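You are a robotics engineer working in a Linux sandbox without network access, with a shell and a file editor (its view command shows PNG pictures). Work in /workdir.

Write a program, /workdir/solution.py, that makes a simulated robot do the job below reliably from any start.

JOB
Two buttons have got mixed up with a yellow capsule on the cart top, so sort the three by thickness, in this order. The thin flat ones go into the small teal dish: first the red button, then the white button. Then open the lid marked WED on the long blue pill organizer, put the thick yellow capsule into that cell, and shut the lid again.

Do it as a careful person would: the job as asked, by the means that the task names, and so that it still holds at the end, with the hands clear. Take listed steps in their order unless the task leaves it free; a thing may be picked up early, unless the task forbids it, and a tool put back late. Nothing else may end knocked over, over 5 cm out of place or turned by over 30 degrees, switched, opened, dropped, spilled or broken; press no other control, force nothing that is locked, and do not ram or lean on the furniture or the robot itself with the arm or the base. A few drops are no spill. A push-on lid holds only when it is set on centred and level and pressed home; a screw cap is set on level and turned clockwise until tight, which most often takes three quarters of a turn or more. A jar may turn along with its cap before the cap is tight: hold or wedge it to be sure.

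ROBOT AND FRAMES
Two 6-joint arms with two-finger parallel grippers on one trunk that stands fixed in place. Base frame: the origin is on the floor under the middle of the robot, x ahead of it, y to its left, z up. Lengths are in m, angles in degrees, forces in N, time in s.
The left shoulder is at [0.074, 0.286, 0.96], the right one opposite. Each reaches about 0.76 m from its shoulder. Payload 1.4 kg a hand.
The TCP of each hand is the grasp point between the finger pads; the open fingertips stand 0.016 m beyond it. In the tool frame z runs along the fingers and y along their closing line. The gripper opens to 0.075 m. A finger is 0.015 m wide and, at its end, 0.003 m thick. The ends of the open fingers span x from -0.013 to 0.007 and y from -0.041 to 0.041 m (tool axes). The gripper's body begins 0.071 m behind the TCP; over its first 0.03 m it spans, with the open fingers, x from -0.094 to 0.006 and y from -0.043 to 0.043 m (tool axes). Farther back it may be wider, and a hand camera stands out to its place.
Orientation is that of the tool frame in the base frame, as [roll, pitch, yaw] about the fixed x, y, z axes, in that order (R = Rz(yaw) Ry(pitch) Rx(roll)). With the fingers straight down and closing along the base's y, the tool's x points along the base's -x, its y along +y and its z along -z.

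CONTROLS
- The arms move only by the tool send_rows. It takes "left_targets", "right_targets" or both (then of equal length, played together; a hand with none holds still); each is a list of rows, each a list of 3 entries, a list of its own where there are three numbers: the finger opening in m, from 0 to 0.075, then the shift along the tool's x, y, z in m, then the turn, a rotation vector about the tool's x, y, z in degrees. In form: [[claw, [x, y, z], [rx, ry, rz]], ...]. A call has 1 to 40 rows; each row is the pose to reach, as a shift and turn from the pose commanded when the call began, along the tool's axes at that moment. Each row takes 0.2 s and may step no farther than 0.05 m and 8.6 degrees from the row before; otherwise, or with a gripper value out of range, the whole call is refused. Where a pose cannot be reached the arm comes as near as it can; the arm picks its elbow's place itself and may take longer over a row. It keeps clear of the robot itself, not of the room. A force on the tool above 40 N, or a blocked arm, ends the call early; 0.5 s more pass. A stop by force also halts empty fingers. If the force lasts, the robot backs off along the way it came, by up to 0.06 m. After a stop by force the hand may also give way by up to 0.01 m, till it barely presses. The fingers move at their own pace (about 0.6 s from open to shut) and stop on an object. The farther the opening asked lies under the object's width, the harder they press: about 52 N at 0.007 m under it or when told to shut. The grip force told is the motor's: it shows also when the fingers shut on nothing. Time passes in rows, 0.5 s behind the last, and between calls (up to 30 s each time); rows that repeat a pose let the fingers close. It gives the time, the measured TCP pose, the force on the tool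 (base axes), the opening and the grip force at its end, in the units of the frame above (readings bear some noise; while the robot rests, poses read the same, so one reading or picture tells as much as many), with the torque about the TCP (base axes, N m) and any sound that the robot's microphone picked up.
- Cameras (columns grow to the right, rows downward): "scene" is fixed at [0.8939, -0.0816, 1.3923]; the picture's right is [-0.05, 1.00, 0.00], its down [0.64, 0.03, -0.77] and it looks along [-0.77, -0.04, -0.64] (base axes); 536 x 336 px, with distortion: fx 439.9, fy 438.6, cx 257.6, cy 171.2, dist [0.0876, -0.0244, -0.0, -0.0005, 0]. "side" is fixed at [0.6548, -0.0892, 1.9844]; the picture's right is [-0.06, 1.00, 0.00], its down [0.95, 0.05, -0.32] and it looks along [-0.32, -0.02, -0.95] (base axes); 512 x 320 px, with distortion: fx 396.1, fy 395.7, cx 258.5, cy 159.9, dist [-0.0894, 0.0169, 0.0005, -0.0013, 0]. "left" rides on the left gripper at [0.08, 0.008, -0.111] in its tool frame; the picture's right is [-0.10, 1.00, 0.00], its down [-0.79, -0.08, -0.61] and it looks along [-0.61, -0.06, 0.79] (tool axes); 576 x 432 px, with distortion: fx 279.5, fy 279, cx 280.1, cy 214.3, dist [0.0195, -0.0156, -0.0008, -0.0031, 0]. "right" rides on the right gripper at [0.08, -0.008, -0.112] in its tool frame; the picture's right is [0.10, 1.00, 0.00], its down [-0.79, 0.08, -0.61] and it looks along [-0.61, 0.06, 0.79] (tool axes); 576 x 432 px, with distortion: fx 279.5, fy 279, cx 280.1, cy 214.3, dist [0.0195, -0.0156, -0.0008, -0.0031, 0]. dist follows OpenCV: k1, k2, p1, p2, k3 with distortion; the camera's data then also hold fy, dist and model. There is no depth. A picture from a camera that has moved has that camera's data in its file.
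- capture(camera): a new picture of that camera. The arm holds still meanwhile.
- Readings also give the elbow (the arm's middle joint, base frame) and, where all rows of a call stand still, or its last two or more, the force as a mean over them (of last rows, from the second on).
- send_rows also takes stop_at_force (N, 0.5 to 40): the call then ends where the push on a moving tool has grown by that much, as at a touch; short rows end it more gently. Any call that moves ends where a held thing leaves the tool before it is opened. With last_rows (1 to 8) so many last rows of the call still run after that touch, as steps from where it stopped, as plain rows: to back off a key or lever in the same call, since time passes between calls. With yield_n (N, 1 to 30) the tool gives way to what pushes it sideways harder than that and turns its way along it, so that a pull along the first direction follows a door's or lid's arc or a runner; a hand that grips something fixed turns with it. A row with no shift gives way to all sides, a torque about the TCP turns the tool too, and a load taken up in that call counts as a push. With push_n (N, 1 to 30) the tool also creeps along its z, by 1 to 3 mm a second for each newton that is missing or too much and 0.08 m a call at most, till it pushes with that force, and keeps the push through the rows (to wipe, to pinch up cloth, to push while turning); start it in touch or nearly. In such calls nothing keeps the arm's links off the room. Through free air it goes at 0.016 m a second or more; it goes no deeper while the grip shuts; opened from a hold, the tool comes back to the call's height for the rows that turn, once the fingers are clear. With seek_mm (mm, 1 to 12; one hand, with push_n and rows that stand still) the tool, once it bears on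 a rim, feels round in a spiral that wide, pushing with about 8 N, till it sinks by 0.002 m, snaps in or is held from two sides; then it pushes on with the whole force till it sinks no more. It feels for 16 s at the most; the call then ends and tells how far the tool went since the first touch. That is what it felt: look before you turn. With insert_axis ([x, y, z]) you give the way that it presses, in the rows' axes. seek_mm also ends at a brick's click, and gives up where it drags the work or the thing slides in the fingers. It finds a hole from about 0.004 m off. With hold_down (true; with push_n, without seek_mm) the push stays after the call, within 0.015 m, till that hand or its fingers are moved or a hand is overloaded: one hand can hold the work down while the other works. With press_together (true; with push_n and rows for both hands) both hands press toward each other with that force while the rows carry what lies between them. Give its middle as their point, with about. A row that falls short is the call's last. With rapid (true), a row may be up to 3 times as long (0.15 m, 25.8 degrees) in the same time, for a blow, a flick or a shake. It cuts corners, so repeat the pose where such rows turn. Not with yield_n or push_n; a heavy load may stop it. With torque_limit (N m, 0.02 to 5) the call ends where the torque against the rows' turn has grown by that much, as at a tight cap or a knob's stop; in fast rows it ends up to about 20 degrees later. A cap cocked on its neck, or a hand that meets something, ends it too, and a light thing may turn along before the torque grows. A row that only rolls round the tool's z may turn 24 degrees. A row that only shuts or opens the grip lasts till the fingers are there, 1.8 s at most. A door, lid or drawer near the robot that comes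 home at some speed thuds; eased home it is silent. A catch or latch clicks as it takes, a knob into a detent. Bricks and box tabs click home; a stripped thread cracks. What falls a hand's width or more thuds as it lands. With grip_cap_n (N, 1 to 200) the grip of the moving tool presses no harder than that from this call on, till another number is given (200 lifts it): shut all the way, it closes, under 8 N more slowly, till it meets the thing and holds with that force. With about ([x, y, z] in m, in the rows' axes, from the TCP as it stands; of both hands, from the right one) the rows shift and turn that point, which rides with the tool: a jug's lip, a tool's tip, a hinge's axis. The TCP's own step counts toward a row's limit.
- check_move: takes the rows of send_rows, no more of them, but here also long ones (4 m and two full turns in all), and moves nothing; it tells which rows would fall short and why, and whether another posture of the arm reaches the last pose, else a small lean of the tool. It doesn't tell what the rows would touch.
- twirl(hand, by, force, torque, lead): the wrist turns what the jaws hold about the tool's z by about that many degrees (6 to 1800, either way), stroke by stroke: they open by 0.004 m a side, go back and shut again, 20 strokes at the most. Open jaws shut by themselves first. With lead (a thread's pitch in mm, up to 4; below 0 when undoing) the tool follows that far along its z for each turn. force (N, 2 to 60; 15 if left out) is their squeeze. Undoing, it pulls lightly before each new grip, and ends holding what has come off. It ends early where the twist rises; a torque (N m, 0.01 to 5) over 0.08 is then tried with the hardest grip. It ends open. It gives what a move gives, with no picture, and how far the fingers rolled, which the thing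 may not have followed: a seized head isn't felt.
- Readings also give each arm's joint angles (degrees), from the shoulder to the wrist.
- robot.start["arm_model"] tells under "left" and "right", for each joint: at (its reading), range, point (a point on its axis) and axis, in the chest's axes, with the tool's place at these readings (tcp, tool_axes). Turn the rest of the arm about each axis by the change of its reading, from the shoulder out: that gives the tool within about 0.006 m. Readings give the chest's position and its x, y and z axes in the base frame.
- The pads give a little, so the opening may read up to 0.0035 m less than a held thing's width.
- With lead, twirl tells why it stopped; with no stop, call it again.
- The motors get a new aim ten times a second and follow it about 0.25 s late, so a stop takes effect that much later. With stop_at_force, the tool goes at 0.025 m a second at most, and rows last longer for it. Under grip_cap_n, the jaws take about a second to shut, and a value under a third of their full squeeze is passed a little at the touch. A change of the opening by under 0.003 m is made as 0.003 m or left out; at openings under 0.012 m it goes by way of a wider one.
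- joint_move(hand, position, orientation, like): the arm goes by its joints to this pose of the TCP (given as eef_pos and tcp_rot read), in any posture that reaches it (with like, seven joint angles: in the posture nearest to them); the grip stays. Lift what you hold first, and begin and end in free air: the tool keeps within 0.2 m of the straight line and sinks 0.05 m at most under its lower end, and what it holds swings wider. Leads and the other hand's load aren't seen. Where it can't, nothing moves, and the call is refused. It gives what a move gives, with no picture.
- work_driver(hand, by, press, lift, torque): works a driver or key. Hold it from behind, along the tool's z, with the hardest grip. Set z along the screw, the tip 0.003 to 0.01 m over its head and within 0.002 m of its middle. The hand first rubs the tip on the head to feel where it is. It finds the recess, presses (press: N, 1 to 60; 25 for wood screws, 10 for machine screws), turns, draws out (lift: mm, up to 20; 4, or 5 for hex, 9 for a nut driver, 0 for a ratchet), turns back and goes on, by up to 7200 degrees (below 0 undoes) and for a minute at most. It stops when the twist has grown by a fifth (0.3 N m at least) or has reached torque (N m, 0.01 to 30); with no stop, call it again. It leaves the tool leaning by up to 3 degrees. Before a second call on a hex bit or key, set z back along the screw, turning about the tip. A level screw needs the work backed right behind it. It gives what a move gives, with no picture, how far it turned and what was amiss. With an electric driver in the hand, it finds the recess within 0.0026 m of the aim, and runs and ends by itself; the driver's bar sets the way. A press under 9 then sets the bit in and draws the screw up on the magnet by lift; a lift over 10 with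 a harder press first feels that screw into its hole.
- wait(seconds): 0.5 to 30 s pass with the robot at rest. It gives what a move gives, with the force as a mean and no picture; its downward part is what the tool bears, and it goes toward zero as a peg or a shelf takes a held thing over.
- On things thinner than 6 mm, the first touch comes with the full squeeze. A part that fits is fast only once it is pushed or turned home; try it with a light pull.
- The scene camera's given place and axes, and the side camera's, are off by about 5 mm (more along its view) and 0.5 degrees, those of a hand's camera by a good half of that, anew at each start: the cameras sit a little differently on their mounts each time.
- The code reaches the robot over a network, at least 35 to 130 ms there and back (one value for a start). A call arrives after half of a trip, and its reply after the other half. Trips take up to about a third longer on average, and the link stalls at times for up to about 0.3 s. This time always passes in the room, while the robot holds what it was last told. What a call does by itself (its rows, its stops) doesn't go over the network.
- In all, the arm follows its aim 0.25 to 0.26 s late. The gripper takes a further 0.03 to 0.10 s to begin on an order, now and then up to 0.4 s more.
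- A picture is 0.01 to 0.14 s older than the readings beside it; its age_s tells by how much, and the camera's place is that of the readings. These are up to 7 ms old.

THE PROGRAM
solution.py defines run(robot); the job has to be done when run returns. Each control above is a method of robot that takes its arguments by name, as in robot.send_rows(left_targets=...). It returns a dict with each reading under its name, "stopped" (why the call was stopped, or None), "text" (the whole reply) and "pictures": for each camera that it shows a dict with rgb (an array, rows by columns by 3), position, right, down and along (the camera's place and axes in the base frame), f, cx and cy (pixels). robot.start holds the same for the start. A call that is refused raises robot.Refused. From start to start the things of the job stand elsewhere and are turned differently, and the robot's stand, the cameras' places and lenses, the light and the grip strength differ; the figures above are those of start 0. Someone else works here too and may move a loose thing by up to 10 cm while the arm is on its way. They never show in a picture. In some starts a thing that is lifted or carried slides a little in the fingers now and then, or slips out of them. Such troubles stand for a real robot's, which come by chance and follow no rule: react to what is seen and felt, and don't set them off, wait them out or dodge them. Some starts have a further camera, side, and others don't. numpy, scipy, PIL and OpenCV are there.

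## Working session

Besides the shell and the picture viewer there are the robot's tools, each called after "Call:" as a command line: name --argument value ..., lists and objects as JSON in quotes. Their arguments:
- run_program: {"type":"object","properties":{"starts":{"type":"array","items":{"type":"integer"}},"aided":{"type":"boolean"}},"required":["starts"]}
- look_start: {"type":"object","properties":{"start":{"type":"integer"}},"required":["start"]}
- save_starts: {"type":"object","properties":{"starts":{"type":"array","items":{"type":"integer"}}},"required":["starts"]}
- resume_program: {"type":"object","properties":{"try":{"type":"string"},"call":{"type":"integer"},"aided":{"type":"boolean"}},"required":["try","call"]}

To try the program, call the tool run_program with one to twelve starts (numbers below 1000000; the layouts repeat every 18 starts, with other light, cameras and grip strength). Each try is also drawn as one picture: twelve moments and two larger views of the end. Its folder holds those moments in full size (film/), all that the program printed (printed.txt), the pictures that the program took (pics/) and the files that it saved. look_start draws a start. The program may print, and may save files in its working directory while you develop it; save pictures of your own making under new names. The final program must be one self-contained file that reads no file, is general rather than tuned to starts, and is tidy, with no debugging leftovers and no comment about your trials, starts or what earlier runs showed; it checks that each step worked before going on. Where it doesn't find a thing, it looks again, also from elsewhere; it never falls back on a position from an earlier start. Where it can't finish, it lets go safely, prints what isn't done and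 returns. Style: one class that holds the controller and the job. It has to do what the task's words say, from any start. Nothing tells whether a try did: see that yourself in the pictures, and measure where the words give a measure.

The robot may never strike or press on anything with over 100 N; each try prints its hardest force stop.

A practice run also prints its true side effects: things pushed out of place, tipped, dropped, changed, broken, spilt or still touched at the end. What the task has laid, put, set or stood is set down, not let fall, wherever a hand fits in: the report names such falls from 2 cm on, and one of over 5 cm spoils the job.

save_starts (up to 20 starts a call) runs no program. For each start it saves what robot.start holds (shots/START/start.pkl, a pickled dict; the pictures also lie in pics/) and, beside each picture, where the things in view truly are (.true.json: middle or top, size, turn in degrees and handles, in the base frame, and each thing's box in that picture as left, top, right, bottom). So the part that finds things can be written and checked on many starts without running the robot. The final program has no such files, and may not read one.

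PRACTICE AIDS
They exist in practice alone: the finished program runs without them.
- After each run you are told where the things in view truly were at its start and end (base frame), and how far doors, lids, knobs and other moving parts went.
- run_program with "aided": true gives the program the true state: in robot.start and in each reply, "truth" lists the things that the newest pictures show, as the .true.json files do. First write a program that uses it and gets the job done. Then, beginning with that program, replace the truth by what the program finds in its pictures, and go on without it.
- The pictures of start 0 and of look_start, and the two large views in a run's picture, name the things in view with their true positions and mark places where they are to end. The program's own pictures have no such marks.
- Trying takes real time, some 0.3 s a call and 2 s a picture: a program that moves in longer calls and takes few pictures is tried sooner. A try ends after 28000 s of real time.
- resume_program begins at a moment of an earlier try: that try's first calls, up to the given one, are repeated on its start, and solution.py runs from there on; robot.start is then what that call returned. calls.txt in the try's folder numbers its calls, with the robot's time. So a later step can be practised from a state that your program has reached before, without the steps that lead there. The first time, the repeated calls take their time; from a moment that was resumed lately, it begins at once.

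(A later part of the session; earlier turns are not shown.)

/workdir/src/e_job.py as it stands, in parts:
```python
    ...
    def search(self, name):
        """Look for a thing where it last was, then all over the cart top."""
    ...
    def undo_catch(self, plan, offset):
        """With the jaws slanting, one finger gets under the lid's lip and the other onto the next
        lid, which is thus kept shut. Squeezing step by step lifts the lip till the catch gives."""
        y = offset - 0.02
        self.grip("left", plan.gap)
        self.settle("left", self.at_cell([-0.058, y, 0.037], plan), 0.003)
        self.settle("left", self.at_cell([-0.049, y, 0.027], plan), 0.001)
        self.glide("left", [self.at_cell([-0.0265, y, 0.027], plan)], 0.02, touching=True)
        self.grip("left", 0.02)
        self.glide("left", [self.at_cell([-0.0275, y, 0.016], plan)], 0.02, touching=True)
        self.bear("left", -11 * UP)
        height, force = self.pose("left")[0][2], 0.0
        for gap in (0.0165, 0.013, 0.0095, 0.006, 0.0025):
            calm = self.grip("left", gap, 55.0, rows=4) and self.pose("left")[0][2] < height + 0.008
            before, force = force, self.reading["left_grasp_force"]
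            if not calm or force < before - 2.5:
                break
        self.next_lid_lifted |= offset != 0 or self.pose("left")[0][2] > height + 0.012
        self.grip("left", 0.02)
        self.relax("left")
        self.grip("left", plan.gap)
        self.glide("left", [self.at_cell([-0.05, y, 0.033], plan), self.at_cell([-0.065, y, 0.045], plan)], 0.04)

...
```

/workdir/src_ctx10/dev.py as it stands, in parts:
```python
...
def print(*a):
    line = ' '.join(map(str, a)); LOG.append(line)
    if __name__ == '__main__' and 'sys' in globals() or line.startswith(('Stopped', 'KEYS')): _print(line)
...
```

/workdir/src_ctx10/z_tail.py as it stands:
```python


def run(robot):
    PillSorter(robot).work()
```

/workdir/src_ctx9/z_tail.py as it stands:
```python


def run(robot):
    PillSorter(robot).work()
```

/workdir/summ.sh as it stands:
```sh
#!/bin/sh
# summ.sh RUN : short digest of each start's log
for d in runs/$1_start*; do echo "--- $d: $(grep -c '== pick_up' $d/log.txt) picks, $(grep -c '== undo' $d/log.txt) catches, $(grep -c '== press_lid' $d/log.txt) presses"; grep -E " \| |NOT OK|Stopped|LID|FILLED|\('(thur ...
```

Call:
run_program --starts '[44,53,27,43]' --aided true

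```text
start 44: the program ran to its end; ended at 374 s after 158 calls; force stops 0; side effects: none; picture: runs/048_start44/film.png
truly, at the start (base frame, m): coat button middle [0.393, 0.104, 0.802], turned -163.0 degrees; pill dish middle [0.575, -0.138, 0.81], turned -54.0 degrees; coat button middle [0.385, 0.058, 0.802], turned -109.0 degrees; morning pill organizer wednesday lid middle [0.465, 0.113, 0.826], turned to -0.0 degrees (shut 0.0, open 110.0); fish oil capsule middle [0.389, 0.224, 0.805], turned -31.0 degrees; morning pill organizer wednesday cell top [0.47, 0.113, 0.804], turned -90.0 degrees; microwave power dial middle [0.383, 0.37, 1.04], turned to 180.0 degrees (shut 0.0, open 180.0); microwave timer middle [0.383, 0.37, 0.93], turned to 0.0 degrees (shut 0.0, open 200.0); morning pill organizer saturday lid middle [0.465, 0.006, 0.826], turned to -0.0 degrees (shut 0.0, open 110.0); morning pill organizer sunday lid middle [0.465, 0.22, 0.826], turned to -0.0 degrees (shut 0.0, open 110.0); morning pill organizer monday lid middle [0.465, 0.184, 0.826], turned to -0.0 degrees (shut 0.0, open 110.0); morning pill organizer tuesday lid middle [0.465, 0.149, 0.826], turned to -0.0 degrees (shut 0.0, open 110.0); morning pill organizer friday lid middle [0.465, 0.041, 0.826], turned to -0.0 degrees (shut 0.0, open 110.0); morning pill organizer thursday lid middle [0.465, 0.077, 0.826], turned to -0.0 degrees (shut 0.0, open 110.0); morning pill organizer middle [0.47, 0.113, 0.812], turned -90.0 degrees; cart leaf bracket middle [0.339, 0.384, 0.733], turned to 0.0 degrees (shut 0.0, open 90.0)
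truly, at the end (base frame, m): coat button middle [0.589, -0.127, 0.807], turned -164.0 degrees; pill dish middle [0.576, -0.135, 0.81], turned -54.0 degrees; coat button middle [0.562, -0.136, 0.807], turned -109.0 degrees; morning pill organizer wednesday lid middle [0.471, 0.114, 0.826], turned to -0.0 degrees (shut 0.0, open 110.0); morning pill organizer wednesday cell top [0.476, 0.114, 0.804], turned -92.0 degrees; microwave power dial middle [0.383, 0.37, 1.04], turned to 180.0 degrees (shut 0.0, open 180.0); morning pill organizer sunday lid middle [0.474, 0.221, 0.826], turned to -0.0 degrees (shut 0.0, open 110.0); morning pill organizer monday lid middle [0.473, 0.185, 0.826], turned to -0.0 degrees (shut 0.0, open 110.0); cart leaf bracket middle [0.339, 0.384, 0.733], turned to 0.0 degrees (shut 0.0, open 90.0); morning pill organizer tuesday lid middle [0.472, 0.149, 0.826], turned to -0.0 degrees (shut 0.0, open 110.0); morning pill organizer middle [0.476, 0.114, 0.812], turned -92.0 degrees; morning pill organizer thursday lid middle [0.47, 0.078, 0.826], turned to -0.0 degrees (shut 0.0, open 110.0); morning pill organizer friday lid middle [0.469, 0.042, 0.826], turned to -0.0 degrees (shut 0.0, open 110.0); morning pill organizer saturday lid middle [0.468, 0.007, 0.826], turned to -0.0 degrees (shut 0.0, open 110.0); microwave door middle [0.403, 0.626, 0.972], turned to 0.0 degrees (shut 0.0, open 100.0); utensil carousel turntable middle [0.5, 0.518, 1.148], turned to 0.0 degrees (shut 0.0, open 360.0)
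truly, parts that move: morning pill organizer wednesday lid turns from 0 (shut) to 110 (open) degrees: -0 at the start, -0 to 105.7 on the way, -0 at the end; microwave power dial turns from 0 (shut) to 180 (open) degrees: 180 at the start, 180 to 180 on the way, 180 at the end; microwave timer turns from 0 (shut) to 200 (open) degrees: 0 at the start, 0 to 0 on the way, 0 at the end; morning pill organizer saturday lid turns from 0 (shut) to 110 (open) degrees: -0 at the start, -0 to -0 on the way, -0 at the end; morning pill organizer sunday lid turns from 0 (shut) to 110 (open) degrees: -0 at the start, -0 to -0 on the way, -0 at the end; morning pill organizer monday lid turns from 0 (shut) to 110 (open) degrees: -0 at the start, -0 to -0 on the way, -0 at the end; morning pill organizer tuesday lid turns from 0 (shut) to 110 (open) degrees: -0 at the start, -0 to -0 on the way, -0 at the end; morning pill organizer friday lid turns from 0 (shut) to 110 (open) degrees: -0 at the start, -0 to -0 on the way, -0 at the end
KEYS calls 158 cpu 39

start 53: the program ran to its end; ended at 382 s after 159 calls; force stops 0; side effects: none; picture: runs/048_start53/film.png
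truly, at the start (base frame, m): coat button middle [0.39, 0.004, 0.802], turned 67.0 degrees; pill dish middle [0.568, -0.217, 0.81], turned 80.0 degrees; coat button middle [0.372, -0.065, 0.802], turned 68.0 degrees; morning pill organizer wednesday lid middle [0.444, 0.02, 0.826], turned to -0.0 degrees (shut 0.0, open 110.0); fish oil capsule middle [0.394, 0.097, 0.805], turned 33.0 degrees; morning pill organizer wednesday cell top [0.449, 0.02, 0.804], turned -90.0 degrees; microwave power dial middle [0.383, 0.32, 1.04], turned to 180.0 degrees (shut 0.0, open 180.0); microwave timer middle [0.383, 0.32, 0.93], turned to 0.0 degrees (shut 0.0, open 200.0); morning pill organizer sunday lid middle [0.444, 0.127, 0.826], turned to -0.0 degrees (shut 0.0, open 110.0); morning pill organizer monday lid middle [0.444, 0.091, 0.826], turned to -0.0 degrees (shut 0.0, open 110.0); morning pill organizer tuesday lid middle [0.444, 0.056, 0.826], turned to -0.0 degrees (shut 0.0, open 110.0); morning pill organizer saturday lid middle [0.444, -0.087, 0.826], turned to -0.0 degrees (shut 0.0, open 110.0); morning pill organizer friday lid middle [0.444, -0.052, 0.826], turned to -0.0 degrees (shut 0.0, open 110.0); morning pill organizer middle [0.449, 0.02, 0.812], turned -90.0 degrees; morning pill organizer thursday lid middle [0.444, -0.016, 0.826], turned to -0.0 degrees (shut 0.0, open 110.0); cart leaf bracket middle [0.339, 0.334, 0.733], turned to 0.0 degrees (shut 0.0, open 90.0)
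truly, at the end (base frame, m): coat button middle [0.59, -0.217, 0.807], turned 66.0 degrees; pill dish middle [0.568, -0.217, 0.81], turned 80.0 degrees; coat button middle [0.555, -0.218, 0.807], turned 68.0 degrees; morning pill organizer wednesday lid middle [0.447, 0.021, 0.826], turned to -0.0 degrees (shut 0.0, open 110.0); morning pill organizer wednesday cell top [0.452, 0.021, 0.804], turned -91.0 degrees; microwave power dial middle [0.383, 0.32, 1.04], turned to 180.0 degrees (shut 0.0, open 180.0); cart leaf bracket middle [0.339, 0.334, 0.733], turned to 0.0 degrees (shut 0.0, open 90.0); morning pill organizer sunday lid middle [0.448, 0.128, 0.826], turned to -0.0 degrees (shut 0.0, open 110.0); morning pill organizer monday lid middle [0.448, 0.092, 0.826], turned to -0.0 degrees (shut 0.0, open 110.0); morning pill organizer saturday lid middle [0.446, -0.086, 0.826], turned to -0.0 degrees (shut 0.0, open 110.0); morning pill organizer tuesday lid middle [0.447, 0.056, 0.826], turned to -0.0 degrees (shut 0.0, open 110.0); morning pill organizer friday lid middle [0.446, -0.051, 0.826], turned to -0.0 degrees (shut 0.0, open 110.0); microwave door middle [0.403, 0.576, 0.972], turned to 0.0 degrees (shut 0.0, open 100.0); morning pill organizer middle [0.452, 0.021, 0.812], turned -91.0 degrees; morning pill organizer thursday lid middle [0.446, -0.015, 0.826], turned to -0.0 degrees (shut 0.0, open 110.0); utensil carousel turntable middle [0.5, 0.468, 1.148], turned to 0.0 degrees (shut 0.0, open 360.0)
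truly, parts that move: morning pill organizer wednesday lid turns from 0 (shut) to 110 (open) degrees: -0 at the start, -0 to 105.2 on the way, -0 at the end; microwave power dial turns from 0 (shut) to 180 (open) degrees: 180 at the start, 180 to 180 on the way, 180 at the end; microwave timer turns from 0 (shut) to 200 (open) degrees: 0 at the start, 0 to 0 on the way, 0 at the end; morning pill organizer sunday lid turns from 0 (shut) to 110 (open) degrees: -0 at the start, -0 to -0 on the way, -0 at the end; morning pill organizer monday lid turns from 0 (shut) to 110 (open) degrees: -0 at the start, -0 to -0 on the way, -0 at the end; morning pill organizer tuesday lid turns from 0 (shut) to 110 (open) degrees: -0 at the start, -0 to -0 on the way, -0 at the end; morning pill organizer saturday lid turns from 0 (shut) to 110 (open) degrees: -0 at the start, -0 to -0 on the way, -0 at the end; morning pill organizer friday lid turns from 0 (shut) to 110 (open) degrees: -0 at the start, -0 to -0 on the way, -0 at the end
KEYS calls 159 cpu 40

start 27: the program ran to its end; ended at 388 s after 167 calls; force stops 0; side effects: none; picture: runs/048_start27/film.png
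truly, at the start (base frame, m): coat button middle [0.369, 0.093, 0.802], turned -37.0 degrees; pill dish middle [0.458, -0.117, 0.81], turned 81.0 degrees; coat button middle [0.364, -0.086, 0.802], turned -10.0 degrees; morning pill organizer wednesday lid middle [0.421, 0.12, 0.826], turned to -0.0 degrees (shut 0.0, open 110.0); fish oil capsule middle [0.359, 0.178, 0.805], turned -10.0 degrees; morning pill organizer wednesday cell top [0.426, 0.12, 0.804], turned -90.0 degrees; morning pill organizer monday lid middle [0.421, 0.191, 0.826], turned to -0.0 degrees (shut 0.0, open 110.0); morning pill organizer sunday lid middle [0.421, 0.227, 0.826], turned to -0.0 degrees (shut 0.0, open 110.0); morning pill organizer tuesday lid middle [0.421, 0.156, 0.826], turned to -0.0 degrees (shut 0.0, open 110.0); microwave power dial middle [0.383, 0.42, 1.04], turned to 180.0 degrees (shut 0.0, open 180.0); morning pill organizer saturday lid middle [0.421, 0.013, 0.826], turned to -0.0 degrees (shut 0.0, open 110.0); morning pill organizer thursday lid middle [0.421, 0.084, 0.826], turned to -0.0 degrees (shut 0.0, open 110.0); morning pill organizer middle [0.426, 0.12, 0.812], turned -90.0 degrees; microwave timer middle [0.383, 0.42, 0.93], turned to 0.0 degrees (shut 0.0, open 200.0); morning pill organizer friday lid middle [0.421, 0.048, 0.826], turned to -0.0 degrees (shut 0.0, open 110.0); cart leaf bracket middle [0.339, 0.434, 0.733], turned to 0.0 degrees (shut 0.0, open 90.0)
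truly, at the end (base frame, m): coat button middle [0.478, -0.115, 0.807], turned -37.0 degrees; pill dish middle [0.458, -0.117, 0.81], turned 80.0 degrees; coat button middle [0.441, -0.117, 0.807], turned -10.0 degrees; morning pill organizer wednesday lid middle [0.427, 0.12, 0.826], turned to -0.0 degrees (shut 0.0, open 110.0); morning pill organizer wednesday cell top [0.432, 0.12, 0.804], turned -92.0 degrees; microwave timer middle [0.383, 0.42, 0.93], turned to 0.0 degrees (shut 0.0, open 200.0); microwave power dial middle [0.383, 0.42, 1.04], turned to 180.0 degrees (shut 0.0, open 180.0); morning pill organizer sunday lid middle [0.431, 0.227, 0.826], turned to -0.0 degrees (shut 0.0, open 110.0); morning pill organizer monday lid middle [0.429, 0.191, 0.826], turned to -0.0 degrees (shut 0.0, open 110.0); morning pill organizer tuesday lid middle [0.428, 0.156, 0.826], turned to -0.0 degrees (shut 0.0, open 110.0); morning pill organizer middle [0.432, 0.12, 0.812], turned -92.0 degrees; morning pill organizer thursday lid middle [0.426, 0.084, 0.826], turned to -0.0 degrees (shut 0.0, open 110.0); cart leaf bracket middle [0.339, 0.434, 0.733], turned to 0.0 degrees (shut 0.0, open 90.0); morning pill organizer friday lid middle [0.425, 0.049, 0.826], turned to -0.0 degrees (shut 0.0, open 110.0); morning pill organizer saturday lid middle [0.423, 0.013, 0.826], turned to -0.0 degrees (shut 0.0, open 110.0); utensil carousel turntable middle [0.5, 0.568, 1.148], turned to 0.0 degrees (shut 0.0, open 360.0)
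truly, parts that move: morning pill organizer wednesday lid turns from 0 (shut) to 110 (open) degrees: -0 at the start, -0 to 105.9 on the way, -0 at the end; morning pill organizer monday lid turns from 0 (shut) to 110 (open) degrees: -0 at the start, -0 to -0 on the way, -0 at the end; morning pill organizer sunday lid turns from 0 (shut) to 110 (open) degrees: -0 at the start, -0 to -0 on the way, -0 at the end; morning pill organizer tuesday lid turns from 0 (shut) to 110 (open) degrees: -0 at the start, -0 to -0 on the way, -0 at the end; microwave power dial turns from 0 (shut) to 180 (open) degrees: 180 at the start, 180 to 180 on the way, 180 at the end; morning pill organizer saturday lid turns from 0 (shut) to 110 (open) degrees: -0 at the start, -0 to -0 on the way, -0 at the end; morning pill organizer thursday lid turns from 0 (shut) to 110 (open) degrees: -0 at the start, -0 to 0.1 on the way, -0 at the end; microwave timer turns from 0 (shut) to 200 (open) degrees: 0 at the start, 0 to 0 on the way, 0 at the end
KEYS calls 167 cpu 40

start 43: the program ran to its end; ended at 417 s after 173 calls; force stops 0; side effects: none; picture: runs/048_start43/film.png
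truly, at the start (base frame, m): coat button middle [0.376, 0.009, 0.802], turned 1.0 degrees; pill dish middle [0.506, -0.164, 0.81], turned 165.0 degrees; coat button middle [0.393, -0.073, 0.802], turned -55.0 degrees; morning pill organizer wednesday lid middle [0.493, 0.07, 0.826], turned to -0.0 degrees (shut 0.0, open 110.0); fish oil capsule middle [0.386, 0.18, 0.805], turned 166.0 degrees; morning pill organizer wednesday cell top [0.498, 0.07, 0.804], turned -90.0 degrees; microwave power dial middle [0.383, 0.37, 1.04], turned to 180.0 degrees (shut 0.0, open 180.0); microwave timer middle [0.383, 0.37, 0.93], turned to 0.0 degrees (shut 0.0, open 200.0); morning pill organizer sunday lid middle [0.493, 0.177, 0.826], turned to -0.0 degrees (shut 0.0, open 110.0); morning pill organizer monday lid middle [0.493, 0.141, 0.826], turned to -0.0 degrees (shut 0.0, open 110.0); morning pill organizer tuesday lid middle [0.493, 0.106, 0.826], turned to -0.0 degrees (shut 0.0, open 110.0); morning pill organizer thursday lid middle [0.493, 0.034, 0.826], turned to -0.0 degrees (shut 0.0, open 110.0); morning pill organizer middle [0.498, 0.07, 0.812], turned -90.0 degrees; morning pill organizer saturday lid middle [0.493, -0.037, 0.826], turned to -0.0 degrees (shut 0.0, open 110.0); morning pill organizer friday lid middle [0.493, -0.002, 0.826], turned to -0.0 degrees (shut 0.0, open 110.0); cart leaf bracket middle [0.339, 0.384, 0.733], turned to 0.0 degrees (shut 0.0, open 90.0)
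truly, at the end (base frame, m): coat button middle [0.527, -0.16, 0.807], turned 8.0 degrees; pill dish middle [0.506, -0.16, 0.81], turned 165.0 degrees; coat button middle [0.489, -0.162, 0.807], turned -55.0 degrees; morning pill organizer wednesday lid middle [0.508, 0.067, 0.826], turned to -0.0 degrees (shut 0.0, open 110.0); fish oil capsule middle [0.51, 0.066, 0.809], turned 165.0 degrees; morning pill organizer wednesday cell top [0.513, 0.067, 0.804], turned -96.0 degrees; cart leaf bracket middle [0.339, 0.384, 0.733], turned to 0.0 degrees (shut 0.0, open 90.0); morning pill organizer sunday lid middle [0.519, 0.174, 0.826], turned to -0.0 degrees (shut 0.0, open 110.0); morning pill organizer monday lid middle [0.515, 0.139, 0.826], turned to -0.0 degrees (shut 0.0, open 110.0); morning pill organizer tuesday lid middle [0.512, 0.103, 0.826], turned to -0.0 degrees (shut 0.0, open 110.0); morning pill organizer middle [0.513, 0.067, 0.812], turned -96.0 degrees; morning pill organizer saturday lid middle [0.498, -0.039, 0.826], turned to -0.0 degrees (shut 0.0, open 110.0); morning pill organizer thursday lid middle [0.505, 0.032, 0.826], turned to -0.0 degrees (shut 0.0, open 110.0); morning pill organizer friday lid middle [0.501, -0.004, 0.826], turned to -0.0 degrees (shut 0.0, open 110.0); microwave middle [0.591, 0.57, 0.967], turned -90.0 degrees; cart drop leaf middle [0.315, 0.35, 0.539], turned to -0.0 degrees (shut 0.0, open 90.0)
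truly, parts that move: morning pill organizer wednesday lid turns from 0 (shut) to 110 (open) degrees: -0 at the start, -0 to 103.1 on the way, -0 at the end; microwave power dial turns from 0 (shut) to 180 (open) degrees: 180 at the start, 180 to 180 on the way, 180 at the end; microwave timer turns from 0 (shut) to 200 (open) degrees: 0 at the start, 0 to 0 on the way, 0 at the end; morning pill organizer sunday lid turns from 0 (shut) to 110 (open) degrees: -0 at the start, -0 to -0 on the way, -0 at the end; morning pill organizer monday lid turns from 0 (shut) to 110 (open) degrees: -0 at the start, -0 to -0 on the way, -0 at the end; morning pill organizer tuesday lid turns from 0 (shut) to 110 (open) degrees: -0 at the start, -0 to -0 on the way, -0 at the end; morning pill organizer thursday lid turns from 0 (shut) to 110 (open) degrees: -0 at the start, -0 to 16.1 on the way, -0 at the end; morning pill organizer saturday lid turns from 0 (shut) to 110 (open) degrees: -0 at the start, -0 to -0 on the way, -0 at the end
KEYS calls 173 cpu 41
```

```bash
cd /workdir && ./summ.sh 048 14; grep -n "== open_lid" runs/048_start43/log.txt; sed -n '/== open_lid/,/== fill_cell/p' runs/048_start43/log.txt | cut -c1-230
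```

```text
--- runs/048_start27: 3 picks, 1 catches, 1 presses
   LID 0 org [([0.426, 0.12, 0.812], -90.0, 0)] lid [-0.0] 
   #98 |  stopped in row 2 (left hand): the held thing left the tool; 
   LID 108 org [([0.432, 0.12, 0.812], -92.0, 0)] lid [105.9] 
   #128 |  stopped in row 3 (left hand): the held thing left the tool; 
   FILLED True [([0.436, 0.12, 0.809], 1.0)]
   LID 106 org [([0.432, 0.12, 0.812], -92.0, 0)] lid [105.9] 
   LID 0 org [([0.432, 0.12, 0.812], -92.0, 0)] lid [16.7] 
   #164 | ['heard: click']  click
--- runs/048_start43: 4 picks, 1 catches, 2 presses
   LID 0 org [([0.498, 0.07, 0.812], -90.0, 0)] lid [-0.0] 
   #97 |  stopped in row 2 (left hand): the held thing left the tool; 
#99 relax left F [0.7, -0.9, -0.9] org [([0.513, 0.066, 0.812], -96.0, 0)] lid [10.0] [('thursday', 3.9)]
#99 left grip (0.0095, 55.0) -> 0.0095 0.0 tip [-23.9 -23.3  32.4] org [([0.513, 0.066, 0.812], -96.0, 0)] lid [10.0] [('thursday', 3.9)]
#100 left grip (0.02,) -> 0.0194 0.0 tip [-23.7 -22.9  32.2] org [([0.513, 0.066, 0.812], -96.0, 0)] lid [10.0] [('thursday', 3.9)]
#101 relax left F [0.6, -0.2, 0.7] org [([0.513, 0.066, 0.812], -96.0, 0)] lid [10.0] [('thursday', 3.9)]
#102 left grip (0.026,) -> 0.0255 0.1 tip [-23.3 -22.4  32.4] org [([0.513, 0.067, 0.812], -96.0, 0)] lid [10.0] [('thursday', 3.9)]
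#104 left grip (0.04,) -> 0.0394 0.1 tip [-65.6 -19.5  42.6] org [([0.513, 0.067, 0.812], -96.0, 0)] lid [9.9] [('thursday', 3.9)]
#111 relax right F [-5.6, -2.9, -1.2] org [([0.513, 0.067, 0.812], -96.0, 0)] lid [103.1] [('thursday', 3.9)]
   LID 106 org [([0.513, 0.067, 0.812], -96.0, 0)] lid [103.1] [('thursday', 3.9)]
#119 left grip (0.034,) -> 0.0337 0.0 tip [-146.6   91.   119.1] org [([0.513, 0.067, 0.812], -96.0, 0)] lid [103.1] [('thursday', 3.9)]
#126 left grip (np.float64(0.0146),) -> 0.0153 3.3 tip [-137.8  101.2    1.6] org [([0.513, 0.067, 0.812], -96.0, 0)] lid [103.1] [('thursday', 3.9)]
#127 left grip (np.float64(0.0086), 7.0) -> 0.0088 6.5 tip [-137.4  101.4    1.6] org [([0.513, 0.067, 0.812], -96.0, 0)] lid [103.1] [('thursday', 3.9)]
#140 left grip (0.014,) -> 0.0146 0.0 tip [-3.  -0.2 13. ] org [([0.513, 0.067, 0.812], -96.0, 0)] lid [103.1] [('thursday', 3.9)]
--- runs/048_start44: 3 picks, 1 catches, 1 presses
   LID 0 org [([0.47, 0.113, 0.812], -90.0, 0)] lid [-0.0] 
   #93 |  stopped in row 1 (left hand): the held thing left the tool; 
   LID 106 org [([0.476, 0.114, 0.812], -92.0, 0)] lid [105.7] 
   FILLED True [([0.477, 0.114, 0.809], -4.0)]
   LID 106 org [([0.476, 0.114, 0.812], -92.0, 0)] lid [105.7] 
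   LID 0 org [([0.476, 0.114, 0.812], -92.0, 0)] lid [17.1] 
   #155 | ['heard: click']  click
--- runs/048_start53: 3 picks, 1 catches, 1 presses
   LID 0 org [([0.449, 0.02, 0.812], -90.0, 0)] lid [-0.0] 
   #94 |  stopped in row 2 (left hand): the held thing left the tool; 
   LID 106 org [([0.452, 0.021, 0.812], -91.0, 0)] lid [105.2] 
   FILLED True [([0.448, 0.019, 0.809], 0.0)]
   LID 106 org [([0.452, 0.021, 0.812], -91.0, 0)] lid [105.2] 
   LID 0 org [([0.452, 0.021, 0.812], -91.0, 0)] lid [17.0] 
   #155 | ['heard: click']  click
105:== open_lid #61
== open_lid #61
#62 t=146.1 right tip to [ 260. -280.  150.] miss [1.5 1.4 3.4] 0.7deg F [2.3, 0.8, 1.8] 
   plan left {'gap': 0.075, 'room': 0.1, 'merit': 12.0} lean 10 head 0
#63 t=154.1 left tip to [427.1  67.4 120. ] miss [-0.5 -0.7  4.3] 0.7deg F [-5.6, 2.7, -1.5] 
#64 look left err [-0.5  5.  -5.3  3.7 -1.  -2.1] A org[-1.4 -0.4] dis[ 1. -3.] red[ 2.  -3.1] whi[ 2.1 -4. ] UNCAL
#65 left grip (0.075,) -> 0.0751 0.0 tip [-69.9   3.2 119. ] org [([0.498, 0.07, 0.812], -90.0, 0)] lid [-0.0] 
   plan left {'gap': 0.075, 'room': 0.042, 'merit': 12.0} lean 25 head 0
#66 t=161.2 left tip to [486.6  69.6  70. ] miss [ 0.5 -0.2 -0. ] 0.6deg F [-0.9, -0.7, 1.9] 
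#67 look left err [-2.1  3.  -0.7  4.  -0.7 -1.6] A org[0.5 2.1]
   plan left {'gap': 0.075, 'room': 0.093, 'merit': 12.0} lean 10 head 0
#68 t=167.0 left tip to [478.5  72.1 120. ] miss [-0.1 -0.6  0.7] 0.5deg F [-6.8, 2.8, -3.0] 
#69 look left err [-4.2  3.6 -0.8  3.7 -2.2 -2.3] A org[1.4 1.5] red[ 0.4 -5.3] whi[-0.5 -5.8]
   LID 0 org [([0.498, 0.07, 0.812], -90.0, 0)] lid [-0.0] 
   plan left {'gap': 0.075, 'room': 0.113, 'merit': 12.0} lean 10 head 0
#70 t=174.3 left tip to [365.3 170.  120. ] miss [-0.4 -0.4 -1.2] 0.2deg F [2.9, -1.9, 0.9] 
#71 look left err [-2.4  2.7 -3.5  3.9 -1.1 -2. ] A org[-0.8 -0.6] red[ 2.2 -2.6] cap[0.4 0.2]
   plan left {'gap': 0.026, 'room': 0.015, 'merit': 12.0} lean 65 head -3
   plan left {'gap': 0.026, 'room': 0.015, 'merit': 12.0} lean 65 head -3
#72 left grip (0.026,) -> 0.0262 0.2 tip [-130.6  100.   115.9] org [([0.498, 0.07, 0.812], -90.0, 0)] lid [-0.0] 
#73 t=185.2 left tip to [402.5  -9.  110. ] miss [ 0.4  1.4 -7.4] 1.8deg F [-0.9, -0.1, 1.1] 
#74 look left err [-4.3  3.4 -1.7  3.7 -0.8 -0.4] A org[-0.  -2.6] cap[1.  3.1]
#75 t=188.7 left tip to [422.1  13.6  65. ] miss [-0.1 -0.2  0.7] 0.4deg F [0.6, -1.2, 1.7] 
== hold_organizer #75
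   plan right {'gap': 0.0, 'room': 0.041, 'merit': 12.0} lean 34 head 74
#76 right grip (0.0, 20.0) -> 0.0 21.2 tip [-232.1 -349.7  152.9] 
#77 t=198.7 right tip to [484.8 -10.4  60.6] miss [-1.3 -0.3 -0.4] 0.4deg F [0.5, -0.2, 2.1] 
#78 look left err [-5.1  2.7 -3.5  3.5 -0.5 -0.4] A org[ 0.8 -1.8]
#79 t=200.9 right tip to [485.6  -9.7  37.6] miss [-1.2  0.1  0.3] 0.4deg F [0.7, -0.6, 0.9] 
#80 t=202.9 right tip to [485.6  -9.7  28.6] miss [-1.   0.  -1.6] 0.3deg F [-3.0, -0.8, 1.2] 
#81 bear right [-0. -0. -8.] F [-2.1, -1.9, 8.8] tip [-14.3 -79.2  24.6] org [([0.498, 0.07, 0.812], -90.0, 0)] lid [-0.0] 
#82 bear right [ -0.  -0. -16.] F [-1.7, -2.5, 17.4] tip [-15.1 -79.7  23.2] org [([0.498, 0.07, 0.812], -90.0, 0)] lid [-0.0] 
#84 look left err [-5.2  2.7 -3.4  3.5 -0.5 -0.5] A org[ 0.9 -1.9]
== undo_catch 0.0 #84
#85 left grip (0.026,) -> 0.0262 0.1 tip [-77.2 -55.4  62.9] org [([0.498, 0.07, 0.812], -90.0, 0)] lid [-0.0] 
#86 t=213.9 left tip to [440.6  49.   37. ] miss [-0.5 -0.3  0.3] 0.4deg F [-1.3, -1.0, 2.4] 
#87 t=215.7 left tip to [449.6  48.9  27. ] miss [ 7.4 -4.9  7.3] 1.2deg F [-2.4, 1.2, 2.3] 
#88 t=217.4 left tip to [449.6  48.9  27. ] miss [ 1.2 -1.7  1.9] 0.7deg F [-0.2, -0.1, 1.1] 
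#89 t=219.0 left tip to [449.6  48.9  27. ] miss [-2.3  1.9 -4. ] 0.8deg F [1.6, -2.1, -2.0] 
#90 t=220.7 left tip to [449.6  48.9  27. ] miss [-0.7  0.8 -1.7] 0.5deg F [-0.3, -0.2, -3.6] 
#91 t=223.3 left tip to [472.1  48.5  27. ] miss [-1.9  1.  -1.7] 0.6deg F [-2.9, 1.0, 1.1] 
#92 left grip (0.02,) -> 0.0201 0.5 tip [-28.7 -19.1  23.6] org [([0.499, 0.07, 0.812], -90.0, 0)] lid [-0.0] 
#93 t=226.4 left tip to [471.1  48.5  16. ] miss [ 1.2 -0.8  6.8] 1.1deg F [-4.7, 2.4, 5.0] 
#94 bear left [ -0.  -0. -11.] F [1.7, -1.8, 6.9] tip [-28.5 -20.5  19.3] org [([0.502, 0.069, 0.812], -92.0, 0)] lid [-0.0] 
#95 left grip (0.0165, 55.0) -> 0.018 4.9 tip [-28.4 -21.3  19.7] org [([0.503, 0.069, 0.812], -92.0, 0)] lid [-0.0] 
   #96 AT morning pill organizer [0.504, 0.069, 0.812] -92.0
#96 left grip (0.013, 55.0) -> 0.0139 13.1 tip [-27.9 -21.5  21.1] org [([0.504, 0.069, 0.812], -92.0, 0)] lid [0.1] 
   #97 AT morning pill organizer [0.513, 0.066, 0.812] -96.0
   #97 |  stopped in row 2 (left hand): the held thing left the tool; the commanded pose is now the  
#99 relax left F [0.7, -0.9, -0.9] org [([0.513, 0.066, 0.812], -96.0, 0)] lid [10.0] [('thursday', 3.9)]
#99 left grip (0.0095, 55.0) -> 0.0095 0.0 tip [-23.9 -23.3  32.4] org [([0.513, 0.066, 0.812], -96.0, 0)] lid [10.0] [('thursday', 3.9)]
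#100 left grip (0.02,) -> 0.0194 0.0 tip [-23.7 -22.9  32.2] org [([0.513, 0.066, 0.812], -96.0, 0)] lid [10.0] [('thursday', 3.9)]
#101 relax left F [0.6, -0.2, 0.7] org [([0.513, 0.066, 0.812], -96.0, 0)] lid [10.0] [('thursday', 3.9)]
#102 left grip (0.026,) -> 0.0255 0.1 tip [-23.3 -22.4  32.4] org [([0.513, 0.067, 0.812], -96.0, 0)] lid [10.0] [('thursday', 3.9)]
#103 t=243.8 left tip to [433.6  49.1  45. ] miss [ 0.1  0.1 -1.4] 0.4deg F [1.9, -1.1, -2.8] 
== swing_lid #103
#104 left grip (0.04,) -> 0.0394 0.1 tip [-65.6 -19.5  42.6] org [([0.513, 0.067, 0.812], -96.0, 0)] lid [9.9] [('thursday', 3.9)]
#105 look left err [-7.3  2.9 -6.9  2.2 -0.4  0. ]  org[-11.3   1.1]
#106 t=247.8 left tip to [460.   56.5  32.9] miss [-0.5 -0.6  1. ] 0.6deg F [-2.4, 1.6, 1.7] 
#107 t=249.9 left tip to [477.9  56.1  32.9] miss [ 1.4 -0.2  1.9] 0.2deg F [-2.2, 1.6, 2.2] 
#108 t=252.6 left tip to [485.5  56.9  65.8] miss [ 0.5  0.7 -1.3] 0.5deg F [0.1, 0.4, -2.9] 
#109 t=256.1 left tip to [549.5  55.5  94.3] miss [ 0.5 -0.1  2.3] 0.2deg F [-4.0, 1.4, 1.1] 
#110 t=259.7 left tip to [444.1  61.8 106.9] miss [-0.6  1.  -1.9] 0.7deg F [1.9, -1.3, -1.1] 
#111 relax right F [-5.6, -2.9, -1.2] org [([0.513, 0.067, 0.812], -96.0, 0)] lid [103.1] [('thursday', 3.9)]
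#112 t=263.2 right tip to [491.7 -10.8  75.4] miss [ 0.9  0.9 -1.6] 0.3deg F [-0.5, -1.1, -1.3] 
#113 t=271.5 right tip to [ 260. -280.  150.] miss [0.4 1.  2.1] 1.4deg F [1.9, 1.4, 0.5] 
   plan left {'gap': 0.04, 'room': 0.066, 'merit': 10.5} lean 15 head 0
#115 t=282.6 left tip to [481.7  68.1 120. ] miss [ 1.6 -0.3  3.1] 0.9deg F [-7.1, 4.6, -1.9] 
#116 look left err [-10.7   1.8  -0.6   3.7  -1.7   0.2] A org[-6.2  1.3] red[ 8.7 -3.7]
   LID 106 org [([0.513, 0.067, 0.812], -96.0, 0)] lid [103.1] [('thursday', 3.9)]
== fill_cell #116
```

```bash
cd /workdir && cat > /tmp/thu.py <<'EOF'
import glob,re,numpy as np
for d in sorted(glob.glob('runs/0[2-4]*_start*')):
    try: L=open(d+'/log.txt').read().split('\n')
    except: continue
    for i,l in enumerate(L):
        if l.startswith('== undo_catch'):
            seg=[]
            for m in L[i+1:]:
                if m.startswith('=='): break
                seg.append(m)
            b=[m for m in seg if 'bear left' in m]; g=[m for m in seg if '55.0)' in m]
            if not b or not g: continue
            tip=lambda m:np.array(re.search(r'tip \[([^\]]*)\]',m).group(1).split(),float)
            org=lambda m:re.search(r'org \[\(\[([^\]]*)\], ([-\d.]+)',m)
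            o0=org([m for m in seg if 'org [(' in m][0]) if any('org [(' in m for m in seg) else None; o1=org(g[-1])
            if not(o0 and o1): continue
            sh=np.array(o1.group(1).split(','),float)-np.array(o0.group(1).split(','),float)
            thu=re.search(r"thursday', ([-\d.]+)",g[-1])
            rise=tip(g[-1])[2]-tip(b[0])[2]
            if int(d[5:8])>=28 and (thu or rise>10 or np.hypot(*sh[:2])>0.009): print(d[5:],l[14:20],'rise %.1f'%rise,'shift',(sh[:2]*1000).round(),'turn',float(o1.group(2))-float(o0.group(2)),'THU',thu and thu.group(1), 'n',len(g))
            tot=globals().get('tot',0)+(int(d[5:8])>=28)
print(tot)
EOF
python3 /tmp/thu.py
```

```text
029_start11 0.0 #7 rise 19.0 shift [7. 1.] turn -1.0 THU None n 3
029_start7 0.0 #7 rise 23.0 shift [11. -1.] turn -4.0 THU None n 3
033_start14 0.0 #1 rise 3.6 shift [ 9. -2.] turn -4.0 THU None n 5
033_start14 0.002  rise 4.5 shift [12. -3.] turn -5.0 THU None n 5
033_start14 -0.002 rise 3.3 shift [12. -5.] turn -5.0 THU None n 5
033_start14 0.004  rise 11.8 shift [12. -7.] turn -6.0 THU None n 3
033_start14 -0.004 rise 3.7 shift [ 8. -8.] turn -5.0 THU None n 5
033_start15 0.0 #1 rise 9.8 shift [10. -2.] turn -4.0 THU None n 3
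033_start7 0.0 #7 rise 8.1 shift [ 9. -2.] turn -4.0 THU None n 2
035_start14 0.0 #1 rise 11.3 shift [ 4. -1.] turn -2.0 THU None n 3
035_start33 0.0 #1 rise 10.6 shift [ 7. -1.] turn -3.0 THU None n 3
044_start32 0.0 #1 rise 10.3 shift [ 4. -1.] turn -2.0 THU None n 3
047_start43 0.0 #8 rise 8.1 shift [10. -1.] turn -3.0 THU None n 3
048_start43 0.0 #8 rise 13.1 shift [15. -4.] turn -6.0 THU 3.9 n 3
48
```

```bash
cd /workdir && sed -i 's/self.pose("left")\[0\]\[2\] > height + 0.012/self.pose("left")[0][2] > height + 0.009/' src/e_job.py && grep -n "next_lid_lifted" src/*.py && ./build.sh src/z_tail.py && cp solution.py final_v2.py && awk 'length>120' solution.py | head; wc -l solution.py; cat ver.py
```

```text
src/a_init.py:16:        self.clicked = self.next_lid_lifted = False
src/e_job.py:253:        self.next_lid_lifted |= offset != 0 or self.pose("left")[0][2] > height + 0.009
src/e_job.py:366:                if self.next_lid_lifted:
1354 solution.py
# ver.py RUN : per start, the look into the open cell and the last film frame -> view/a.png
import sys,glob,cv2,numpy as np
rows=[]
for d in sorted(glob.glob(f'runs/{sys.argv[1]}_start*'),key=lambda d:int(d.split('start')[1])):
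    pics=sorted(glob.glob(d+'/pics/*.png')); film=sorted(glob.glob(d+'/film/*.png'))
    a=cv2.imread(pics[-2])[40:330,110:470]; a=(255*(a/255)**0.7).astype(np.uint8)
    b=cv2.imread(film[-1]); b=cv2.resize(b,(464,290),interpolation=cv2.INTER_AREA)
    im=np.hstack([a,b]); cv2.putText(im,d[5:],(4,20),0,0.7,(0,255,255),2); rows.append(im)
if len(rows)%2: rows.append(rows[0]*0)
cv2.imwrite('view/a.png',np.vstack([np.hstack(rows[i:i+2]) for i in range(0,len(rows),2)]))
```

Call:
run_program --starts '[54,55,56,57,58,59,60,61,62,63,64,65]'

```text
start 54: the program ran to its end; ended at 494 s after 224 calls; force stops 0; side effects: capsule1 broken; picture: runs/049_start54/film.png
truly, at the start (base frame, m): coat button middle [0.356, -0.119, 0.802], turned -9.0 degrees; pill dish middle [0.47, -0.217, 0.81], turned 0.0 degrees; coat button middle [0.379, -0.207, 0.802], turned 74.0 degrees; morning pill organizer wednesday lid middle [0.465, -0.027, 0.826], turned to -0.0 degrees (shut 0.0, open 110.0); fish oil capsule middle [0.38, 0.039, 0.805], turned 160.0 degrees; morning pill organizer wednesday cell top [0.47, -0.027, 0.804], turned -90.0 degrees; morning pill organizer saturday lid middle [0.465, -0.134, 0.826], turned to -0.0 degrees (shut 0.0, open 110.0); morning pill organizer friday lid middle [0.465, -0.099, 0.826], turned to -0.0 degrees (shut 0.0, open 110.0); morning pill organizer thursday lid middle [0.465, -0.063, 0.826], turned to -0.0 degrees (shut 0.0, open 110.0); morning pill organizer monday lid middle [0.465, 0.044, 0.826], turned to -0.0 degrees (shut 0.0, open 110.0); morning pill organizer sunday lid middle [0.465, 0.08, 0.826], turned to -0.0 degrees (shut 0.0, open 110.0); morning pill organizer tuesday lid middle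 [0.465, 0.009, 0.826], turned to -0.0 degrees (shut 0.0, open 110.0); morning pill organizer middle [0.47, -0.027, 0.812], turned -90.0 degrees; microwave timer middle [0.383, 0.32, 0.93], turned to 0.0 degrees (shut 0.0, open 200.0); cart leaf bracket middle [0.339, 0.334, 0.733], turned to 0.0 degrees (shut 0.0, open 90.0)
truly, at the end (base frame, m): coat button middle [0.453, -0.217, 0.807], turned -9.0 degrees; pill dish middle [0.47, -0.217, 0.81], turned 0.0 degrees; coat button middle [0.486, -0.217, 0.807], turned 76.0 degrees; morning pill organizer wednesday lid middle [0.474, -0.029, 0.826], turned to -0.0 degrees (shut 0.0, open 110.0); fish oil capsule middle [0.476, -0.026, 0.808], turned -173.0 degrees; morning pill organizer wednesday cell top [0.478, -0.029, 0.804], turned -93.0 degrees; cart leaf bracket middle [0.339, 0.334, 0.733], turned to 0.0 degrees (shut 0.0, open 90.0); morning pill organizer saturday lid middle [0.468, -0.136, 0.826], turned to -0.0 degrees (shut 0.0, open 110.0); morning pill organizer friday lid middle [0.47, -0.1, 0.826], turned to -0.0 degrees (shut 0.0, open 110.0); morning pill organizer sunday lid middle [0.479, 0.078, 0.826], turned to -0.0 degrees (shut 0.0, open 110.0); morning pill organizer thursday lid middle [0.472, -0.065, 0.826], turned to -0.0 degrees (shut 0.0, open 110.0); microwave door middle [0.403, 0.576, 0.972], turned to 0.0 degrees (shut 0.0, open 100.0); morning pill organizer monday lid middle [0.477, 0.042, 0.826], turned to -0.0 degrees (shut 0.0, open 110.0); utensil carousel turntable middle [0.5, 0.468, 1.148], turned to 0.0 degrees (shut 0.0, open 360.0); morning pill organizer middle [0.479, -0.029, 0.812], turned -93.0 degrees; morning pill organizer tuesday lid middle [0.475, 0.007,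 0.826], turned to -0.0 degrees (shut 0.0, open 110.0)
truly, parts that move: morning pill organizer wednesday lid turns from 0 (shut) to 110 (open) degrees: -0 at the start, -0 to 103.5 on the way, -0 at the end; morning pill organizer saturday lid turns from 0 (shut) to 110 (open) degrees: -0 at the start, -0 to -0 on the way, -0 at the end; morning pill organizer friday lid turns from 0 (shut) to 110 (open) degrees: -0 at the start, -0 to -0 on the way, -0 at the end; morning pill organizer thursday lid turns from 0 (shut) to 110 (open) degrees: -0 at the start, -0 to 17 on the way, -0 at the end; morning pill organizer monday lid turns from 0 (shut) to 110 (open) degrees: -0 at the start, -0 to -0 on the way, -0 at the end; morning pill organizer sunday lid turns from 0 (shut) to 110 (open) degrees: -0 at the start, -0 to -0 on the way, -0 at the end; morning pill organizer tuesday lid turns from 0 (shut) to 110 (open) degrees: -0 at the start, -0 to -0 on the way, -0 at the end; microwave timer turns from 0 (shut) to 200 (open) degrees: 0 at the start, 0 to 0 on the way, 0 at the end

start 55: the program ran to its end; ended at 407 s after 174 calls; force stops 0; side effects: none; picture: runs/049_start55/film.png
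truly, at the start (base frame, m): coat button middle [0.393, 0.035, 0.802], turned 26.0 degrees; pill dish middle [0.548, -0.111, 0.81], turned 45.0 degrees; coat button middle [0.356, -0.113, 0.802], turned -94.0 degrees; morning pill organizer wednesday lid middle [0.465, 0.106, 0.826], turned to -0.0 degrees (shut 0.0, open 110.0); fish oil capsule middle [0.385, 0.109, 0.805], turned -159.0 degrees; morning pill organizer wednesday cell top [0.47, 0.106, 0.804], turned -90.0 degrees; morning pill organizer tuesday lid middle [0.465, 0.142, 0.826], turned to -0.0 degrees (shut 0.0, open 110.0); morning pill organizer monday lid middle [0.465, 0.177, 0.826], turned to -0.0 degrees (shut 0.0, open 110.0); morning pill organizer thursday lid middle [0.465, 0.07, 0.826], turned to -0.0 degrees (shut 0.0, open 110.0); morning pill organizer sunday lid middle [0.465, 0.213, 0.826], turned to -0.0 degrees (shut 0.0, open 110.0); microwave timer middle [0.383, 0.37, 0.93], turned to 0.0 degrees (shut 0.0, open 200.0); morning pill organizer middle [0.47, 0.106, 0.812], turned -90.0 degrees; morning pill organizer friday lid middle [0.465, 0.034, 0.826], turned to -0.0 degrees (shut 0.0, open 110.0); morning pill organizer saturday lid middle [0.465, -0.001, 0.826], turned to -0.0 degrees (shut 0.0, open 110.0); cart leaf bracket middle [0.339, 0.384, 0.733], turned to 0.0 degrees (shut 0.0, open 90.0)
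truly, at the end (base frame, m): coat button middle [0.569, -0.109, 0.807], turned 27.0 degrees; pill dish middle [0.548, -0.11, 0.81], turned 44.0 degrees; coat button middle [0.533, -0.11, 0.807], turned -95.0 degrees; morning pill organizer wednesday lid middle [0.47, 0.107, 0.826], turned to -0.0 degrees (shut 0.0, open 110.0); fish oil capsule middle [0.474, 0.102, 0.809], turned -170.0 degrees; morning pill organizer wednesday cell top [0.475, 0.107, 0.804], turned -91.0 degrees; microwave timer middle [0.383, 0.37, 0.93], turned to 0.0 degrees (shut 0.0, open 200.0); morning pill organizer sunday lid middle [0.472, 0.214, 0.826], turned to -0.0 degrees (shut 0.0, open 110.0); cart leaf bracket middle [0.339, 0.384, 0.733], turned to 0.0 degrees (shut 0.0, open 90.0); morning pill organizer monday lid middle [0.472, 0.178, 0.826], turned to -0.0 degrees (shut 0.0, open 110.0); morning pill organizer tuesday lid middle [0.471, 0.143, 0.826], turned to -0.0 degrees (shut 0.0, open 110.0); morning pill organizer middle [0.475, 0.107, 0.812], turned -91.0 degrees; morning pill organizer thursday lid middle [0.469, 0.071, 0.826], turned to -0.0 degrees (shut 0.0, open 110.0); morning pill organizer friday lid middle [0.468, 0.035, 0.826], turned to -0.0 degrees (shut 0.0, open 110.0); morning pill organizer saturday lid middle [0.468, 0.0, 0.826], turned to -0.0 degrees (shut 0.0, open 110.0); microwave middle [0.591, 0.57, 0.967], turned -90.0 degrees
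truly, parts that move: morning pill organizer wednesday lid turns from 0 (shut) to 110 (open) degrees: -0 at the start, -0 to 105.7 on the way, -0 at the end; morning pill organizer tuesday lid turns from 0 (shut) to 110 (open) degrees: -0 at the start, -0 to -0 on the way, -0 at the end; morning pill organizer monday lid turns from 0 (shut) to 110 (open) degrees: -0 at the start, -0 to -0 on the way, -0 at the end; morning pill organizer thursday lid turns from 0 (shut) to 110 (open) degrees: -0 at the start, -0 to -0 on the way, -0 at the end; morning pill organizer sunday lid turns from 0 (shut) to 110 (open) degrees: -0 at the start, -0 to -0 on the way, -0 at the end; microwave timer turns from 0 (shut) to 200 (open) degrees: 0 at the start, 0 to 0 on the way, 0 at the end; morning pill organizer friday lid turns from 0 (shut) to 110 (open) degrees: -0 at the start, -0 to -0 on the way, -0 at the end; morning pill organizer saturday lid turns from 0 (shut) to 110 (open) degrees: -0 at the start, -0 to -0 on the way, -0 at the end

start 56: the program ran to its end; ended at 484 s after 214 calls; force stops 0; side effects: none; picture: runs/049_start56/film.png
truly, at the start (base frame, m): coat button middle [0.358, 0.008, 0.802], turned 146.0 degrees; pill dish middle [0.53, -0.174, 0.81], turned -15.0 degrees; coat button middle [0.396, -0.026, 0.802], turned -31.0 degrees; morning pill organizer wednesday lid middle [0.465, 0.059, 0.826], turned to -0.0 degrees (shut 0.0, open 110.0); fish oil capsule middle [0.412, 0.038, 0.805], turned -66.0 degrees; morning pill organizer wednesday cell top [0.47, 0.059, 0.804], turned -90.0 degrees; microwave power dial middle [0.383, 0.32, 1.04], turned to 180.0 degrees (shut 0.0, open 180.0); microwave timer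 middle [0.383, 0.32, 0.93], turned to 0.0 degrees (shut 0.0, open 200.0); morning pill organizer saturday lid middle [0.465, -0.048, 0.826], turned to -0.0 degrees (shut 0.0, open 110.0); morning pill organizer friday lid middle [0.465, -0.013, 0.826], turned to -0.0 degrees (shut 0.0, open 110.0); morning pill organizer tuesday lid middle [0.465, 0.095, 0.826], turned to -0.0 degrees (shut 0.0, open 110.0); morning pill organizer monday lid middle [0.465, 0.13, 0.826], turned to -0.0 degrees (shut 0.0, open 110.0); morning pill organizer sunday lid middle [0.465, 0.166, 0.826], turned to -0.0 degrees (shut 0.0, open 110.0); morning pill organizer thursday lid middle [0.465, 0.023, 0.826], turned to -0.0 degrees (shut 0.0, open 110.0); morning pill organizer middle [0.47, 0.059, 0.812], turned -90.0 degrees; cart leaf bracket middle [0.339, 0.334, 0.733], turned to 0.0 degrees (shut 0.0, open 90.0)
truly, at the end (base frame, m): coat button middle [0.515, -0.171, 0.807], turned 145.0 degrees; pill dish middle [0.53, -0.174, 0.81], turned -15.0 degrees; coat button middle [0.549, -0.173, 0.807], turned -30.0 degrees; morning pill organizer wednesday lid middle [0.472, 0.059, 0.826], turned to -0.0 degrees (shut 0.0, open 110.0); fish oil capsule middle [0.472, 0.059, 0.808], turned -4.0 degrees; morning pill organizer wednesday cell top [0.477, 0.059, 0.804], turned -92.0 degrees; cart leaf bracket middle [0.339, 0.334, 0.733], turned to 0.0 degrees (shut 0.0, open 90.0); morning pill organizer sunday lid middle [0.475, 0.166, 0.826], turned to -0.0 degrees (shut 0.0, open 110.0); morning pill organizer monday lid middle [0.474, 0.131, 0.826], turned to -0.0 degrees (shut 0.0, open 110.0); morning pill organizer tuesday lid middle [0.473, 0.095, 0.826], turned to -0.0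 degrees (shut 0.0, open 110.0); microwave door middle [0.403, 0.576, 0.972], turned to 0.0 degrees (shut 0.0, open 100.0); morning pill organizer saturday lid middle [0.468, -0.048, 0.826], turned to -0.0 degrees (shut 0.0, open 110.0); morning pill organizer middle [0.477, 0.059, 0.812], turned -92.0 degrees; morning pill organizer thursday lid middle [0.47, 0.024, 0.826], turned to -0.0 degrees (shut 0.0, open 110.0); utensil carousel turntable middle [0.5, 0.468, 1.148], turned to 0.0 degrees (shut 0.0, open 360.0); morning pill organizer friday lid middle [0.469, -0.012, 0.826], turned to -0.0 degrees (shut 0.0, open 110.0)
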